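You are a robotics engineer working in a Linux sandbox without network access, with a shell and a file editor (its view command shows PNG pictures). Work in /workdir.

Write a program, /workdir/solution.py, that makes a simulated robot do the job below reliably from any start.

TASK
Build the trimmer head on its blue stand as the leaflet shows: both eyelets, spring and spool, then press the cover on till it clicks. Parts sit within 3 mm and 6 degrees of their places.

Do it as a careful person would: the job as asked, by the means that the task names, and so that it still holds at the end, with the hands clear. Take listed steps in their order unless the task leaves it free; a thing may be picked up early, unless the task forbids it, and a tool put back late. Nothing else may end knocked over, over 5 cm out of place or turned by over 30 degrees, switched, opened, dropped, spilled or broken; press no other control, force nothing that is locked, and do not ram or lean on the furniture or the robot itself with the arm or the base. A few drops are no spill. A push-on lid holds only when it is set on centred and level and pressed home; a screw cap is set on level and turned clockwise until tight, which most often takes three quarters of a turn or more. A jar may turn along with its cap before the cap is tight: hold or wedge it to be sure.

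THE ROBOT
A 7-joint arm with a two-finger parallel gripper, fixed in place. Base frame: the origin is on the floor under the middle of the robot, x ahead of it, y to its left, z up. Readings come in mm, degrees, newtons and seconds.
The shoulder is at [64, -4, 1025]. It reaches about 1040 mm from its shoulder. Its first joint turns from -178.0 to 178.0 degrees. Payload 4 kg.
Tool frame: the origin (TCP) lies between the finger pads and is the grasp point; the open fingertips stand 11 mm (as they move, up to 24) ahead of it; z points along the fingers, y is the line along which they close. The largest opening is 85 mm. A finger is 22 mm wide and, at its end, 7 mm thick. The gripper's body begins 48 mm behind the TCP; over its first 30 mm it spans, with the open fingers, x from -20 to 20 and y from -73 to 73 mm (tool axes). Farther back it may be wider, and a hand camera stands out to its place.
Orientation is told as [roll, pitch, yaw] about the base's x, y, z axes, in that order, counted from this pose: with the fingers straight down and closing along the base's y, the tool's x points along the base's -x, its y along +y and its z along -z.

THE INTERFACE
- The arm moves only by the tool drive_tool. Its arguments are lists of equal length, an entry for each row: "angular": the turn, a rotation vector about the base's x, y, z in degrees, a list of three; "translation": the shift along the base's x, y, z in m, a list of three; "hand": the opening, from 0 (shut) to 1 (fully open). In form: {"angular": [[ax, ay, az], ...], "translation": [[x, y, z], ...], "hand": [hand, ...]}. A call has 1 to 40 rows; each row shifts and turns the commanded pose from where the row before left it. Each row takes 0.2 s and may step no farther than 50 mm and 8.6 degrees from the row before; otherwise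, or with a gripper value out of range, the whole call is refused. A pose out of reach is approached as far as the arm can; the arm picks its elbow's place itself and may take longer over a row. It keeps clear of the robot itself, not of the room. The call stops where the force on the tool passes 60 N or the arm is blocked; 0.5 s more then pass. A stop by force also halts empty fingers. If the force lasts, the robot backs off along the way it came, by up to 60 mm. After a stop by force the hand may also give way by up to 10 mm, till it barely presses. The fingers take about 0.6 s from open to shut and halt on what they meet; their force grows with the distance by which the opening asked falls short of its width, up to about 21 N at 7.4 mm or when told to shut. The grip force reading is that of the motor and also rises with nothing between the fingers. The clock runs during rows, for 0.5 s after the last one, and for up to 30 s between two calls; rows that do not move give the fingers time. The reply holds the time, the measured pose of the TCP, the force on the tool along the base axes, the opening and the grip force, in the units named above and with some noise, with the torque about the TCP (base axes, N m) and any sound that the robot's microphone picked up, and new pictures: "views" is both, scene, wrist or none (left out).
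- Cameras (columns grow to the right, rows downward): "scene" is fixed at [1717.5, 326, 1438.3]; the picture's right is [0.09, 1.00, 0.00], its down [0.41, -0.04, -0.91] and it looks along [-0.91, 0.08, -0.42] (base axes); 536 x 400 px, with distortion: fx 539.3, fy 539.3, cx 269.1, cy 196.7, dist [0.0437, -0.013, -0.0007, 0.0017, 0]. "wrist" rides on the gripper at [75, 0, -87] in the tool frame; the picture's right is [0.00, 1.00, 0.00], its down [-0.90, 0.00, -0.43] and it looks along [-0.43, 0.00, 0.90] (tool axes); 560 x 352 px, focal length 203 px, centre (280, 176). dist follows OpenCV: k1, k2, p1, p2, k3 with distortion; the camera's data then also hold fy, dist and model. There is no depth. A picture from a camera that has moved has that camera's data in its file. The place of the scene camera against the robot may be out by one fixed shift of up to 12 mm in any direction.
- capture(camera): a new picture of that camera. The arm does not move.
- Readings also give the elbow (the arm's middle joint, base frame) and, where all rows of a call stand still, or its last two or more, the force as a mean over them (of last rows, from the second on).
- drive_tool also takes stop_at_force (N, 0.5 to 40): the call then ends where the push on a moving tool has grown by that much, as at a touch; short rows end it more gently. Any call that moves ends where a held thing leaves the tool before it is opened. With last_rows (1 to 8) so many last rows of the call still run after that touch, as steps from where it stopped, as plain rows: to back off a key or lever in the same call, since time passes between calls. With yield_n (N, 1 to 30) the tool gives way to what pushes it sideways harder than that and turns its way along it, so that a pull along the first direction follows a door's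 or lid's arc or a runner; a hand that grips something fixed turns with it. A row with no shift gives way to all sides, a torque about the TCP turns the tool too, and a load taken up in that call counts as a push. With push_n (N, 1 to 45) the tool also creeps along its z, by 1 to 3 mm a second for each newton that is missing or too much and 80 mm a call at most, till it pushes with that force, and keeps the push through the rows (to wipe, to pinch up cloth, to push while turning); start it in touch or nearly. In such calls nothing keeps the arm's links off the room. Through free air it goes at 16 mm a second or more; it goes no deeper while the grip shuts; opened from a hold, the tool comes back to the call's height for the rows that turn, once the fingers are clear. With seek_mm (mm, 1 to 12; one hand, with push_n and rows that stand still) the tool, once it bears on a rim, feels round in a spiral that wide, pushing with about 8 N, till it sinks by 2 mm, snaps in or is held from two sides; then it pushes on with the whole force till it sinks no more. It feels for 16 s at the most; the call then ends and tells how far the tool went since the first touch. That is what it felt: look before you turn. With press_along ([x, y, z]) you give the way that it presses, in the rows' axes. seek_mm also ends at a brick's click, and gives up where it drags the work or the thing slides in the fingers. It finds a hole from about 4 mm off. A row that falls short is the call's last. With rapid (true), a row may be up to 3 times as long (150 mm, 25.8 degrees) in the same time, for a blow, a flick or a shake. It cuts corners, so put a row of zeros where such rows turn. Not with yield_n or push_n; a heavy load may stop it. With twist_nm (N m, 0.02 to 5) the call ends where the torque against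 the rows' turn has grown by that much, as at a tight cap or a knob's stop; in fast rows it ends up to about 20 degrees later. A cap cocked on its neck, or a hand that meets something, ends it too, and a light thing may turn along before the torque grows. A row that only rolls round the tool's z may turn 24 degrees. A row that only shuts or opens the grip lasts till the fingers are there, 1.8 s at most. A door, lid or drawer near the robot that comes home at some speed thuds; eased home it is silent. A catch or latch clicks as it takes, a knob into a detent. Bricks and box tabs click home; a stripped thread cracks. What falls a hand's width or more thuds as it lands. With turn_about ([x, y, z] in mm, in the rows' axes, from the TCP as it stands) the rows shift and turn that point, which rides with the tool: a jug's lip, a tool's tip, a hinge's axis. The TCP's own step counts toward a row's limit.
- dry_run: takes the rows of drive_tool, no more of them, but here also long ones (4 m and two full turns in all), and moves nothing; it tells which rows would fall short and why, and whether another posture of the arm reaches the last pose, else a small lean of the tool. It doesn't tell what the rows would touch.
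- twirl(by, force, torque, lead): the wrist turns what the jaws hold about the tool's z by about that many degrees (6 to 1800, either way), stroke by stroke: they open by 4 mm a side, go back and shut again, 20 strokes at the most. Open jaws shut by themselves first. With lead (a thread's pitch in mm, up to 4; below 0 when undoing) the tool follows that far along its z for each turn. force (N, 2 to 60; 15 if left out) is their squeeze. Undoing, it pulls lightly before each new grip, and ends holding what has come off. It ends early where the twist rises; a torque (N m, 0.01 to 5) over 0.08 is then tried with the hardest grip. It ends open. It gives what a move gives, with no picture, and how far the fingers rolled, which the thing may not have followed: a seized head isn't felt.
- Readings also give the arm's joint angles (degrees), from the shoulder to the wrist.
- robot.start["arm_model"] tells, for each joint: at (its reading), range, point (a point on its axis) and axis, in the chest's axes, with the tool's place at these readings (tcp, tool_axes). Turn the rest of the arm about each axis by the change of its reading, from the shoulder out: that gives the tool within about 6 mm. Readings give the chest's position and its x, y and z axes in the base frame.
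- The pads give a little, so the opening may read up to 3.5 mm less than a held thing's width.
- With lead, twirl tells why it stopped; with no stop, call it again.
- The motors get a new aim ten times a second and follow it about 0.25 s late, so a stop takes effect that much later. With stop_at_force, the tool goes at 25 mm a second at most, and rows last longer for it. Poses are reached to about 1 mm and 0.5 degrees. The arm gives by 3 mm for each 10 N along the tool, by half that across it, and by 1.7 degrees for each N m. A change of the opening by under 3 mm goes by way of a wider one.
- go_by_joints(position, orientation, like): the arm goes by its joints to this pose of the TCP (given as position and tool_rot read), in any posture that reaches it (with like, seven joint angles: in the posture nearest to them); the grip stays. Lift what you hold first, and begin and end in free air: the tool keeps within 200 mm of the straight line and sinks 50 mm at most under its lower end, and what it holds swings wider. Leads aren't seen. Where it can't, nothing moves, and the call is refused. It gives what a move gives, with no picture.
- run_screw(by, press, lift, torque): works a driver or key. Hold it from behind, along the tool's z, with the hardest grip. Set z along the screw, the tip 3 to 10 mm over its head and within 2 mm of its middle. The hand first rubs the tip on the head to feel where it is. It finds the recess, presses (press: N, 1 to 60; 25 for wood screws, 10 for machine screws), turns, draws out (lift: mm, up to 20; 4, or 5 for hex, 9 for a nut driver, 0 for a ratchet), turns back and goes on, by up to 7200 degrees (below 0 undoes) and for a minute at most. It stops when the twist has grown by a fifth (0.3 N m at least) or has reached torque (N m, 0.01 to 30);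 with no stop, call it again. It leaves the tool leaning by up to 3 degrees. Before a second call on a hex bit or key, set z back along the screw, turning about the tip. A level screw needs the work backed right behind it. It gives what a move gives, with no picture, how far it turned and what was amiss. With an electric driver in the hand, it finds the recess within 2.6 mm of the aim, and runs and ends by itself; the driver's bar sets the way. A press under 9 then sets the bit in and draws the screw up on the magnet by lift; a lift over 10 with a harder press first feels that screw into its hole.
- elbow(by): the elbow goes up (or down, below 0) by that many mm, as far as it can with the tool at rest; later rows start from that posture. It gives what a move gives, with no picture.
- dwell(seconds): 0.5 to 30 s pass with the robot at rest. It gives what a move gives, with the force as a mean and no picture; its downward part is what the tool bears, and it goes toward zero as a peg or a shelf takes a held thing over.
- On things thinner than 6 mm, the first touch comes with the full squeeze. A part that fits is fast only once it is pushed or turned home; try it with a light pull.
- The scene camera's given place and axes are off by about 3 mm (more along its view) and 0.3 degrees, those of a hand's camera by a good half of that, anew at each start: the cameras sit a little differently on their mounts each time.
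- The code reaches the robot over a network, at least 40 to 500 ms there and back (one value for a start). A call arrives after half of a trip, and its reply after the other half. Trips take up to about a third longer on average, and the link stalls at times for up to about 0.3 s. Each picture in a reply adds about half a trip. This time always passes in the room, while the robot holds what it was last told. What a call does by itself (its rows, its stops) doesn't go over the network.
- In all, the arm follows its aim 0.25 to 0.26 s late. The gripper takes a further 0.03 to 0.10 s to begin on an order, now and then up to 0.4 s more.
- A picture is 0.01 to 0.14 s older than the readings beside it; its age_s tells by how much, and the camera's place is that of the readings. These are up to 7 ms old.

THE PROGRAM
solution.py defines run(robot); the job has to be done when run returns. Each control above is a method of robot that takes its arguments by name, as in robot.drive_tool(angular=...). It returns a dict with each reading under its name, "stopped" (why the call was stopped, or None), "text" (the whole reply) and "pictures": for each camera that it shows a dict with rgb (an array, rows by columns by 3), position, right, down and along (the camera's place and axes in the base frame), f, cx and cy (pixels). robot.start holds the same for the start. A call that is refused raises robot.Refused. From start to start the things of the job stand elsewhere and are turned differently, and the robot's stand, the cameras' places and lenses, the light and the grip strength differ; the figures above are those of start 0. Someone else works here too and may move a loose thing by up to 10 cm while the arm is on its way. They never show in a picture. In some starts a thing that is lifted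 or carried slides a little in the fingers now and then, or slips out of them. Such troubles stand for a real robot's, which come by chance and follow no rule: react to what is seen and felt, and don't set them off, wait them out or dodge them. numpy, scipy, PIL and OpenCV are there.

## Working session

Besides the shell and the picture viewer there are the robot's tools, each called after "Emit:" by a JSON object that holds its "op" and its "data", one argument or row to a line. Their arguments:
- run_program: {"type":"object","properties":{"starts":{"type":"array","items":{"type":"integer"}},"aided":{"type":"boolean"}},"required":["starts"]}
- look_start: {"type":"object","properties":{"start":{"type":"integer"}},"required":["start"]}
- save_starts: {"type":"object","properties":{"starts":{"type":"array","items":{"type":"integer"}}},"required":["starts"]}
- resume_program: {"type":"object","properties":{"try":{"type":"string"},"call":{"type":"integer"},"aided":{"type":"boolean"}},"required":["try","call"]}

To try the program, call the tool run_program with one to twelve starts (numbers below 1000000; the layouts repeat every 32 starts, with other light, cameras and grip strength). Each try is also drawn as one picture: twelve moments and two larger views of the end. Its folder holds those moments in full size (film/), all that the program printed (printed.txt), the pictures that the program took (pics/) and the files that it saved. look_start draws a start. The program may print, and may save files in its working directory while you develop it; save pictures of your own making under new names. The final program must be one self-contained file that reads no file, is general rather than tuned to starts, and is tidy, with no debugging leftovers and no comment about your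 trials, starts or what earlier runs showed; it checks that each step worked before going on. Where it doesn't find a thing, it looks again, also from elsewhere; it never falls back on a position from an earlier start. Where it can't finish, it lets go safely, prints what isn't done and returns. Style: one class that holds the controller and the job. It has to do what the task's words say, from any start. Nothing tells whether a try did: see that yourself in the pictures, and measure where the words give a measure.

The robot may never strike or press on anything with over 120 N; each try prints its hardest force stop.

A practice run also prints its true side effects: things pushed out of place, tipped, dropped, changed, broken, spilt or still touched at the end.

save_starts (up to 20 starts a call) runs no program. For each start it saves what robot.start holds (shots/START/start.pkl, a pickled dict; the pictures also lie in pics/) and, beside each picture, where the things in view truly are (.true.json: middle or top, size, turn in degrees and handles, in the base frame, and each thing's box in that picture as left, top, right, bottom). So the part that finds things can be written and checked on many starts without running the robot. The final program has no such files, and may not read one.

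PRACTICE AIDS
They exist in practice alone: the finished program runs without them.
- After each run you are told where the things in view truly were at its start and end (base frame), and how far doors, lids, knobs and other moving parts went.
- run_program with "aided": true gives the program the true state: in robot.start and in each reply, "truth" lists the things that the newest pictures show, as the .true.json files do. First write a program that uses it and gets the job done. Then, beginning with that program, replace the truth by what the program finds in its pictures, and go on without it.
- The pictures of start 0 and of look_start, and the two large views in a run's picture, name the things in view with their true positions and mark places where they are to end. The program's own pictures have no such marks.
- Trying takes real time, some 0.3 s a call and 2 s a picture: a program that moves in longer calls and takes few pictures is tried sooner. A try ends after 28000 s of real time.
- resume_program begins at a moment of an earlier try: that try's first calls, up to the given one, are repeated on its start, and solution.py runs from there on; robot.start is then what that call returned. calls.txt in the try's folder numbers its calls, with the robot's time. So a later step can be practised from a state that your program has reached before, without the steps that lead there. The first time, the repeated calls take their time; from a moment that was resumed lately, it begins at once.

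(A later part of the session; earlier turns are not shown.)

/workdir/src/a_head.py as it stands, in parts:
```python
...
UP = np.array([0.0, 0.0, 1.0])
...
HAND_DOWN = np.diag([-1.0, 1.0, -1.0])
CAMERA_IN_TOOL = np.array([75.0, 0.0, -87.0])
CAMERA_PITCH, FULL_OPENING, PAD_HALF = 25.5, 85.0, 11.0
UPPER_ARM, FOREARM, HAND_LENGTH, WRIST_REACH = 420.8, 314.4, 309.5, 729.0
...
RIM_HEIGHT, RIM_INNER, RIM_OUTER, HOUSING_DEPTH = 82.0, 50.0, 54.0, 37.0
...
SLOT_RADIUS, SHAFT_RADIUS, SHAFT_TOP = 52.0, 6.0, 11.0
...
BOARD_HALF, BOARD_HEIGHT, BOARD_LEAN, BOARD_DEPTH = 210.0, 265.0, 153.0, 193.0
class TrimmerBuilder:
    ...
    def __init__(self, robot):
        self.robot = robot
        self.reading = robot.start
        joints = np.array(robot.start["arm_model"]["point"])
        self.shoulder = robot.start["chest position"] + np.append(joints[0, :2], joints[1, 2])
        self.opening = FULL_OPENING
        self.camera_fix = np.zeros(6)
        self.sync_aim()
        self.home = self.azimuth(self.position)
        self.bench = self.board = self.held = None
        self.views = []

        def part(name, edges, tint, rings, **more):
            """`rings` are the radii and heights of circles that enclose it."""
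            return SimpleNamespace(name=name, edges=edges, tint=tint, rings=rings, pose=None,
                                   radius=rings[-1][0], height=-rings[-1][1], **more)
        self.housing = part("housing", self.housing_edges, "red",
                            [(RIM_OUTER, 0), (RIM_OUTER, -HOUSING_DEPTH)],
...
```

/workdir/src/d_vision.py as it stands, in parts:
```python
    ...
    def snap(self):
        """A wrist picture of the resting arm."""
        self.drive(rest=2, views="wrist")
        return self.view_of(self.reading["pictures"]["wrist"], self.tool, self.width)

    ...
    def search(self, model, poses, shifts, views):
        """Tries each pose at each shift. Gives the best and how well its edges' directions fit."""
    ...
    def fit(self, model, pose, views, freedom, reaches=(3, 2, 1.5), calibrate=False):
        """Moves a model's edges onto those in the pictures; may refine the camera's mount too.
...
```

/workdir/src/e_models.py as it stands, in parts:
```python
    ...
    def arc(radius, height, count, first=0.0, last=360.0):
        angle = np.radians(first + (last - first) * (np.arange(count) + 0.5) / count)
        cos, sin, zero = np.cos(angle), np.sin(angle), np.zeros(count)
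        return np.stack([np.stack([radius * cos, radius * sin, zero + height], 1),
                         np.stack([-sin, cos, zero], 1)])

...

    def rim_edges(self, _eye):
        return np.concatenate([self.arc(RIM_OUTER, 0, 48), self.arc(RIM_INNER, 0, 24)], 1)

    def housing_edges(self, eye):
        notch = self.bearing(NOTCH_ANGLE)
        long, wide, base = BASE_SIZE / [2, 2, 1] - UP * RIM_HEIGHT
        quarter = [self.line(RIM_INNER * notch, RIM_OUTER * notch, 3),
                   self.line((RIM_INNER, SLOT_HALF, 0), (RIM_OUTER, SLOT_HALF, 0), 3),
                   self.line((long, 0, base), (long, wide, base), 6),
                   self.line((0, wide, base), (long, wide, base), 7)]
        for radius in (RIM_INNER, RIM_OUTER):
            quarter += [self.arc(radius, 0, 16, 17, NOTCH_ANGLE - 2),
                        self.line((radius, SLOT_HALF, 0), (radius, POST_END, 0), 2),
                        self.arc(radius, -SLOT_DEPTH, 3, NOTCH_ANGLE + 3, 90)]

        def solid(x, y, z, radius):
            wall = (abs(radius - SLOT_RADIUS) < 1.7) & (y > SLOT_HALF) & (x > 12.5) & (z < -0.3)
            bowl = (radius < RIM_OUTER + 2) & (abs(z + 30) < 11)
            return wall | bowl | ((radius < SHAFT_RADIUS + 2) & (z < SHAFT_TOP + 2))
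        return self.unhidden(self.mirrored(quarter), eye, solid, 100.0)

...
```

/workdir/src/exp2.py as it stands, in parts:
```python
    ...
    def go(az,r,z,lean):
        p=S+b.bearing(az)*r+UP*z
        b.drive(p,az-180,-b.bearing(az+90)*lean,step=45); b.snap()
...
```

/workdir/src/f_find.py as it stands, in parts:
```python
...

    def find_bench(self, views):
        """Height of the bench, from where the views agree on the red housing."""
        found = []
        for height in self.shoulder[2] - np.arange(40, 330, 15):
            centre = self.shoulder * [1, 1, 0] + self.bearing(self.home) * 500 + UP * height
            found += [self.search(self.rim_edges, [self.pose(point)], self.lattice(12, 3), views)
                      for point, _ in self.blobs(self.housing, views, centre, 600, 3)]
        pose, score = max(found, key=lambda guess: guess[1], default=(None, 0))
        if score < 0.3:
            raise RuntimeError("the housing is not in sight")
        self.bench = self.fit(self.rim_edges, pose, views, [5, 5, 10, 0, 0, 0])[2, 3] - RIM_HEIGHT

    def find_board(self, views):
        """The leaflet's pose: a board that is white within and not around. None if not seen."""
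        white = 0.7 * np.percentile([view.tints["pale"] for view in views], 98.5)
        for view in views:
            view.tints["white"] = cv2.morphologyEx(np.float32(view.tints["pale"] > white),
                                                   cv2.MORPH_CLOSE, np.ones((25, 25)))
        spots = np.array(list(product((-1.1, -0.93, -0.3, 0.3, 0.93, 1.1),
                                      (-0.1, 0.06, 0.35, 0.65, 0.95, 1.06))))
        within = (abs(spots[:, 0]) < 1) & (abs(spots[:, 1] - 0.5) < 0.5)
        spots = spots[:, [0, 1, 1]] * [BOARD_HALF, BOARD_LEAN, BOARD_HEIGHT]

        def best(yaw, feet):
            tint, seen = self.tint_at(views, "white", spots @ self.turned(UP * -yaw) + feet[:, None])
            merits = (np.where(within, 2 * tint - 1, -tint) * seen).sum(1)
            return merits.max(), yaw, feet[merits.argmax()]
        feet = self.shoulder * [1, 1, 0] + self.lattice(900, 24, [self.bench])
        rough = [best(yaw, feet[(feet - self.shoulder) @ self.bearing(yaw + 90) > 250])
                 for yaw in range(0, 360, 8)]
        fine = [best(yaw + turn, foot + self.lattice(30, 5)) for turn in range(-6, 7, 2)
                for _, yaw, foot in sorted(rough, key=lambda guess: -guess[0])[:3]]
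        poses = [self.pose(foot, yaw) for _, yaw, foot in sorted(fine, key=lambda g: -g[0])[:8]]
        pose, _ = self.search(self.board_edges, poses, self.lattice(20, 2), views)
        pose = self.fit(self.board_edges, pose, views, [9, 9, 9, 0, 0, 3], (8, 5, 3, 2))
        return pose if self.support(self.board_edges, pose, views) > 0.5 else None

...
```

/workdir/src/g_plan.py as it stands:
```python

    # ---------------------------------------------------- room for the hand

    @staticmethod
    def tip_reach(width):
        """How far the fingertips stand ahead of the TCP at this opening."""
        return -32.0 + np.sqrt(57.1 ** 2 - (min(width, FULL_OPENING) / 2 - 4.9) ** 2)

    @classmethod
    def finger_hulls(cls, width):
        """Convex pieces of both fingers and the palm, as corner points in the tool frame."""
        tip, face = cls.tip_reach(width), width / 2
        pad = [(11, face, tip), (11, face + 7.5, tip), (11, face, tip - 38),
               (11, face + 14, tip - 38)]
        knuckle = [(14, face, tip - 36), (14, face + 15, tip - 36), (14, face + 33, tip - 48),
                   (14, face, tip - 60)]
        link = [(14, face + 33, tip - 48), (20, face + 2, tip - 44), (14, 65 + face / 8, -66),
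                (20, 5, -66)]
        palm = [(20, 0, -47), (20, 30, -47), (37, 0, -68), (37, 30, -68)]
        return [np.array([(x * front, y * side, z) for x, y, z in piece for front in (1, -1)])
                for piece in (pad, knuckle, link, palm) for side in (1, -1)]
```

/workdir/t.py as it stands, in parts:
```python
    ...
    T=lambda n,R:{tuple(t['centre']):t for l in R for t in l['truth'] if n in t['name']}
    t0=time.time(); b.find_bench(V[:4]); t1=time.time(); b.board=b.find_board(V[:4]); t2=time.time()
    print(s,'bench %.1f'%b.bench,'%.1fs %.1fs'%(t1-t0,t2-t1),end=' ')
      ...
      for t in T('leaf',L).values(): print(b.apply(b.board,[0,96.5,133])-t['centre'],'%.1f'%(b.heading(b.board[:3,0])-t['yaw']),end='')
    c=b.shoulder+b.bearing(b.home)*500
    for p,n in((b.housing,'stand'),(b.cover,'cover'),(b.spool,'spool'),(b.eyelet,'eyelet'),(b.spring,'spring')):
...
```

```bash
cd /workdir && cat > src/b_geom.py <<'E'

    # -------------------------------------------------------------- geometry

    @staticmethod
    def turned(vector):
        """Rotation matrix of a rotation vector."""
        return Rotation.from_rotvec(np.asarray(vector, float), degrees=True).as_matrix()

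    @staticmethod
    def turn_between(start, end):
        return Rotation.from_matrix(end[:3, :3] @ start[:3, :3].T).as_rotvec(degrees=True)

    @classmethod
    def pose(cls, position=(0, 0, 0), yaw=0.0, axes=None):
        pose = np.eye(4)
        pose[:3, :3] = cls.turned(UP * yaw) if axes is None else axes
        pose[:3, 3] = position
        return pose

    @classmethod
    def raised(cls, pose, by):
        return cls.pose(UP * by) @ pose

    @staticmethod
    def apply(pose, points):
        return np.asarray(points, float) @ pose[:3, :3].T + pose[:3, 3]

    @staticmethod
    def heading(vector):
        return float(np.degrees(np.arctan2(vector[1], vector[0])))

    @staticmethod
    def bearing(angle):
        return np.array([np.cos(np.radians(angle)), np.sin(np.radians(angle)), 0.0])

    @staticmethod
    def wrapped(angle, period=360.0):
        return (angle + period / 2) % period - period / 2

    @staticmethod
    def tilt(axis):
        return float(np.degrees(np.arctan2(np.hypot(axis[0], axis[1]), axis[2])))

    @staticmethod
    def apart(one, other):
        """Distance between two points as seen from above."""
        return np.linalg.norm((np.asarray(one) - other)[..., :2], axis=-1)

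    @staticmethod
    def lattice(half, step, heights=(0.0,)):
        """Points of a square grid round the origin."""
        ticks = np.arange(-(half // step), half // step + 1) * float(step)
        return np.stack(np.meshgrid(ticks, ticks, heights, indexing="ij"), -1).reshape(-1, 3)

    def azimuth(self, point):
        return self.heading(point - self.shoulder)
E
cat > src/c_motion.py <<'E'

    # ---------------------------------------------------------------- motion

    @property
    def tool(self):
        axes = Rotation.from_euler("xyz", self.reading["tool_rot"], degrees=True).as_matrix()
        return self.pose(self.reading["position"], axes=axes @ HAND_DOWN)

    @property
    def width(self):
        return float(self.reading["gripper_width"])

    def station(self, tool, last_joint=0.0):
        """A tool pose as position, yaw and lean; the yaw counts the last joint's whole turns."""
        lean = self.bearing(self.heading(tool[:3, 2]) - 90) * self.tilt(-tool[:3, 2])
        yaw = self.heading(self.turned(-lean) @ -tool[:3, 0])
        near = self.azimuth(tool[:3, 3]) - 180 + last_joint
        return np.concatenate([tool[:3, 3], [near + self.wrapped(yaw - near)], lean])

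    def tool_at(self, station):
        return self.pose(station[:3], axes=self.turned(station[4:])
                         @ self.turned(UP * station[3]) @ HAND_DOWN)

    def leaning(self, point, yaw, lean):
        """The hand at a point, turned by yaw, its fingers leant away from the shoulder."""
        return self.tool_at(np.r_[point, yaw, self.bearing(self.azimuth(point) - 90) * lean])

    def between(self, start, end, step):
        """Tool poses along the straight way from one station to another."""
        change = end - start
        count = max(np.linalg.norm(change[:3]) / step,
                    (abs(change[3]) + np.linalg.norm(change[4:])) / 8)
        return [self.tool_at(start + share * change)
                for share in np.linspace(0, 1, int(np.ceil(count)) + 1)]

    def sync_aim(self):
        """Takes the measured pose as the commanded one."""
        self.aim = self.station(self.tool, self.reading["joint angles"][6])

    def drive(self, station=None, step=35.0, rest=0, **options):
        """Goes straight to a station and stands for `rest` rows. False if it was stopped."""
        station = self.aim if station is None else station
        poses = self.between(self.aim, station, step)
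        poses += poses[-1:] * max(rest, len(poses) == 1)
        shifts = [((b - a)[:3, 3] / 1000).tolist() for a, b in zip(poses, poses[1:])]
        turns = [self.turn_between(a, b).round(6).tolist() for a, b in zip(poses, poses[1:])]
        for first in range(0, len(shifts), 40):
            rows = slice(first, first + 40)
            self.reading = self.robot.drive_tool(
                angular=turns[rows], translation=shifts[rows],
                hand=[self.opening / FULL_OPENING] * len(shifts[rows]), **options)
            stopped = self.reading["stopped"] or "out of reach" in self.reading["text"]
            if stopped:
                self.sync_aim()
            if self.held and self.width < self.held.least_width:
                lost, self.held = self.held, None
                lost.pose = None
                raise RuntimeError(f"the {lost.name} slipped out of the fingers")
            if stopped:
                return False
        self.aim = station
        return True

    def shift(self, by, turn=(0, 0, 0), **options):
        return self.drive(self.aim + np.r_[by, turn[2], turn[0], turn[1], 0], **options)

    def lower(self, by, force, step=2.5):
        """Goes down gently. False if something pushed back that hard on the way."""
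        return self.shift(-UP * by, step=step, stop_at_force=force)

    def settle(self, goal, tolerance=0.4):
        """Nudges the aim till the fingertips are where the goal pose has them."""
        for _ in range(8):
            miss = self.apply(goal - self.tool, UP * 30)
            turn = self.turn_between(self.tool, goal)
            if np.linalg.norm(miss * [1, 1, 0.4]) < tolerance and abs(turn).max() < 1:
                return
            self.shift(miss * (1 if np.linalg.norm(miss) > 3 else 0.7),
                       turn * (1 if abs(turn).max() > 2 else 0.5), step=10, rest=2)

    def set_opening(self, opening):
        self.opening = float(np.clip(opening, 0.0, FULL_OPENING))
        self.drive(rest=2)

    def load(self):
        """Mean upward force on the resting tool."""
        self.drive(rest=4)
        return self.reading["ft_force"][2]
E
cat >> src/g_plan.py <<'E'

    def hand_points(self, width):
        """Points all over the fingers, the palm, the camera and the wrist."""
        if width not in self.hand_shapes:
            camera = np.array(list(product((55, 95), (-50, 50), (-120, -75))))
            wrist = np.concatenate([self.arc(45, z, 6)[0] for z in (-80, -200)])
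            shares = np.linspace(0, 1, 6)[:, None, None, None]
            points = [(hull[:, None] * shares + hull * (1 - shares)).reshape(-1, 3)
                      for hull in self.finger_hulls(width) + [camera, wrist]]
            self.hand_shapes[width] = np.unique(np.concatenate(points).round(1), axis=0)
        return self.hand_shapes[width]

    def clearance(self, points, ignore=None):
        """Least distance of these points from the leaflet and the large parts."""
        gaps, z = [100.0], points[:, 2]
        for part in (self.housing, self.spool, self.cover):
            if part.pose is None or part is ignore or part is self.held:
                continue
            radius, above = self.apart(points, part.pose[:3, 3]), z - part.pose[2, 3]
            rings = part.rings
            if part is self.housing:
                gaps.append(np.maximum(abs(radius - SLOT_RADIUS) - 2, above).min())
                rings = [(SHAFT_RADIUS, SHAFT_TOP), (RIM_OUTER, -HOUSING_DEPTH)]
            gaps += [np.maximum(radius - size, above - top).min() for size, top in rings]
        if self.board is not None:
            x, y, z = self.apply(np.linalg.inv(self.board), points).T
            before = (z * BOARD_LEAN - y * BOARD_HEIGHT) / np.hypot(BOARD_LEAN, BOARD_HEIGHT)
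            gaps.append(np.max([abs(x) - BOARD_HALF, before, y - BOARD_DEPTH,
                                z - BOARD_HEIGHT], 0).min())
        return min(gaps)

    def room(self, tool):
        """Clearance of the hand and its load, also from low things on the bench."""
        points = self.hand_points(round(self.width))
        if self.held:
            points = np.concatenate([points, self.hull(self.held, self.in_hand)])
        points = self.apply(tool, points)
        return min(self.clearance(points), points[:, 2].min() - self.bench - CLUTTER_HEIGHT)

    def forearm(self, tool):
        """Direction of the forearm in the tool frame, elbow up. None if out of reach."""
        wrist = self.apply(tool, -UP * HAND_LENGTH) - self.shoulder
        span = np.linalg.norm(wrist)
        if not 280 < span < WRIST_REACH:
            return None
        slope = np.arcsin(wrist[2] / span) \
            - np.arccos((FOREARM ** 2 + span ** 2 - UPPER_ARM ** 2) / (2 * FOREARM * span))
        return (self.bearing(self.heading(wrist)) * np.cos(slope) + UP * np.sin(slope)) @ tool[:3, :3]

    def reachable(self, tool):
        forearm = self.forearm(tool)
        return forearm is not None and 12 < self.tilt(forearm) < 111 \
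            and abs(self.heading(forearm)) < 155

    def overhead(self, station, height):
        """The station raised to a height, and drawn in as far as the arm's reach demands."""
        station = np.r_[station[:2], max(station[2], height), station[3:]]
        for _ in range(40):
            forearm = self.forearm(self.tool_at(station))
            if forearm is not None and self.tilt(forearm) < 112:
                break
            station[:3] -= self.bearing(self.azimuth(station[:3])) * 6
        return station

    def travel(self, goal):
        """Goes to a tool pose by the lowest way that keeps clear of things."""
        self.sync_aim()
        end = self.station(goal)
        wanted = min(15, self.room(self.tool) - 2, self.room(goal) - 2)
        best = None, -np.inf
        for height in self.bench + np.array([0, 110, 135, 160, 190, 230, 280, 330]):
            route = [self.aim, self.overhead(self.aim, height), self.overhead(end, height), end]
            room = min(self.room(pose) for leg in zip(route, route[1:])
                       for pose in self.between(*leg, 10))
            if room > best[1]:
                best = route, room
            if room >= wanted:
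                break
        guard = {"stop_at_force": 8} if best[1] < 5 else {}
        for station in best[0][1:]:
            if abs(station - self.aim).max() > 0.01 and not self.drive(station, **guard):
                raise RuntimeError("the arm was stopped on its way")

    def look(self, target, eye, yaw=None, lean=0):
        """Takes a picture of `target` from `eye`, or as near to there as the hand can go."""
        liking = 200 if yaw is None else 15
        yaw = self.aim[3] if yaw is None else yaw
        options = []
        for rise, turn, slant in product((0, 20, 45, 80, 130), range(-160, 200, 20), (0, 12, 24, 36)):
            tool = self.leaning(eye + UP * rise, yaw + turn, slant)
            x, y, z = (target - tool[:3, 3]) @ tool[:3, :3]
            tool[:3, 3] -= tool[:3, :3] @ CAMERA_IN_TOOL
            back, aside = np.degrees([np.arctan2(-x, z), np.arctan2(y, np.hypot(x, z))])
            options.append((((back - 10) / 14) ** 2 + (aside / 28) ** 2 + rise / 15
                            + abs(slant - lean) / 20 + abs(turn) / liking, tool))
        for _, tool in sorted(options, key=lambda option: option[0]):
            if self.reachable(tool) and self.room(tool) > 12:
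                self.travel(tool)
                return self.snap()
        raise RuntimeError("the camera cannot get there")
E
python - <<'E'
s=open('/workdir/src/f_find.py').read()
a=s.index('    def find_bench'); b=s.index('    def find_board')
s=s[:a]+'''    def find_bench(self, views):
        """Height of the bench, from where the views agree on the red housing."""
        blobs = [blob for drop in range(40, 330, 20)
                 for blob in self.blobs(self.housing, views, self.shoulder - UP * drop, 1000, 1)]
        found = [self.search(self.housing_edges,
                             [self.pose(point, yaw) for yaw in range(0, 180, 15)],
                             self.lattice(12, 3, (-6, 2, 10, 18, 26)), views)
                 for point, _ in sorted(blobs, key=lambda blob: -blob[1])[:3]]
        pose, score = max(found, key=lambda guess: guess[1], default=(None, 0))
        if score < 0.35:
            raise RuntimeError("the housing is not in sight")
        return self.fit(self.housing_edges, pose, views, [5, 5, 9, 0, 0, 6])[2, 3] - RIM_HEIGHT

'''+s[b:]
open('/workdir/src/f_find.py','w').write(s)
s=open('/workdir/src/e_models.py').read()
a=s.index('    def rim_edges'); b=s.index('    def housing_edges')
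open('/workdir/src/e_models.py','w').write(s[:a]+s[b:])
s=open('/workdir/src/a_head.py').read()
s=s.replace("        self.home = self.azimuth(self.position)\n","").replace("self.sync_aim()\n        self.bench = self.board = self.held = None\n","self.hand_shapes = {}\n        self.bench = self.board = self.held = self.in_hand = None\n        self.sync_aim()\n")
open('/workdir/src/a_head.py','w').write(s)
E
sed -i 's/b.find_bench(V\[:4\]);/b.bench=b.find_bench(V[:4]);/; s/c=b.shoulder+b.bearing(b.home)\*500/c=b.shoulder/; s/,c,600)/,b.spool.pose[:3,3] if sm else c,450 if sm else 1000)/' t.py
export OMP_NUM_THREADS=1 OPENBLAS_NUM_THREADS=1; (python t.py 1 3 4 5 6 7 > o1 2>&1 & python t.py 8 10 11 12 13 15 > o2 2>&1; wait); cat o1 o2 | grep -v '^    eye'; cat o1 o2 | grep -A1 '^1[01] ' | grep eye
```

```text
1 bench 799.2 4.5s 1.1s sup 1.00[ 0.21 -3.3   3.91] 0.3| sta 2s 0.65* 0.24 | cov 0s 0.82* 0.20 | spo 1s 0.81* 0.55 
3 bench 802.4 4.6s 1.1s sup 0.86[-1.86 -1.64  3.94] 0.4| sta 2s 0.74* 0.11 | cov 0s 0.90* 0.24 | spo 0s 0.80* 0.43 
4 bench 796.0 4.4s 1.1s sup 0.72[-1.18  0.71 -3.62] 0.1| sta 1s 0.63* 0.15 | cov 0s 0.83* 0.20 | spo 0s 0.66* 0.37 
5 bench 800.2 4.4s 1.1s sup 0.83[ 0.31 -1.69  1.81] 0.3| sta 2s 0.68* 0.18 | cov 0s 0.81* 0.22 | spo 0s 0.67* 0.27 
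6 bench 804.6 4.0s 1.0s sup 0.96[ 1.64 -3.37  5.75] -0.1| sta 1s 0.70* 0.14 | cov 0s 0.83* 0.42 | spo 0s 0.73* 0.42 
7 bench 798.1 4.4s 1.2s sup 0.82[-1.4  -1.27 -0.91] -0.3| sta 2s 0.69* 0.12 | cov 0s 0.81* 0.20 | spo 1s 0.74* 0.46 
8 bench 799.8 4.7s 1.0s sup 0.78[-0.99 -2.03 -1.32] 0.6| sta 2s 0.62* 0.24 | cov 0s 0.90* 0.27 | spo 1s 0.67* 0.29 
10 bench 801.0 4.5s 1.1s sup 0.88[-3.35 -2.06  3.21] 0.7| sta 2s 0.70* 0.20 | cov 0s 0.86* 0.26 | spo 0s 0.70* 0.54 
11 bench 803.1 4.5s 1.1s sup 0.99[-2.13 -0.13  6.77] 0.4| sta 1s 0.64* 0.10 | cov 0s 0.85* 0.29 | spo 0s 0.72* 0.25 
12 bench 799.9 4.4s 1.2s sup 0.95[-0.26  1.6   4.68] -0.1| sta 1s 0.66* 0.15 | cov 0s 0.91* 0.20 | spo 0s 0.73* 0.33 
13 bench 800.0 4.4s 1.1s sup 0.88[ 0.95 -1.34  2.03] -0.1| sta 2s 0.67* 0.26 | cov 0s 0.85* 0.22 | spo 0s 0.70* 0.50 
15 bench 799.5 4.3s 1.2s sup 0.92| sta 2s 0.71* 0.27 | cov 0s 0.90* 0.23 | spo 0s 0.74* 0.31 
    eye 2s 0.81* 0.75 0.72* 0.71 0.64 0.62 0.60 | spr 0s 1.09* 0.59 0.51 0.49 0.48 0.45 0.45 
    eye 2s 0.72 0.69* 0.68 0.67 0.63* 0.58 0.53 | spr 0s 0.98* 0.81 0.76 0.68 0.43 0.40 0.36 
```

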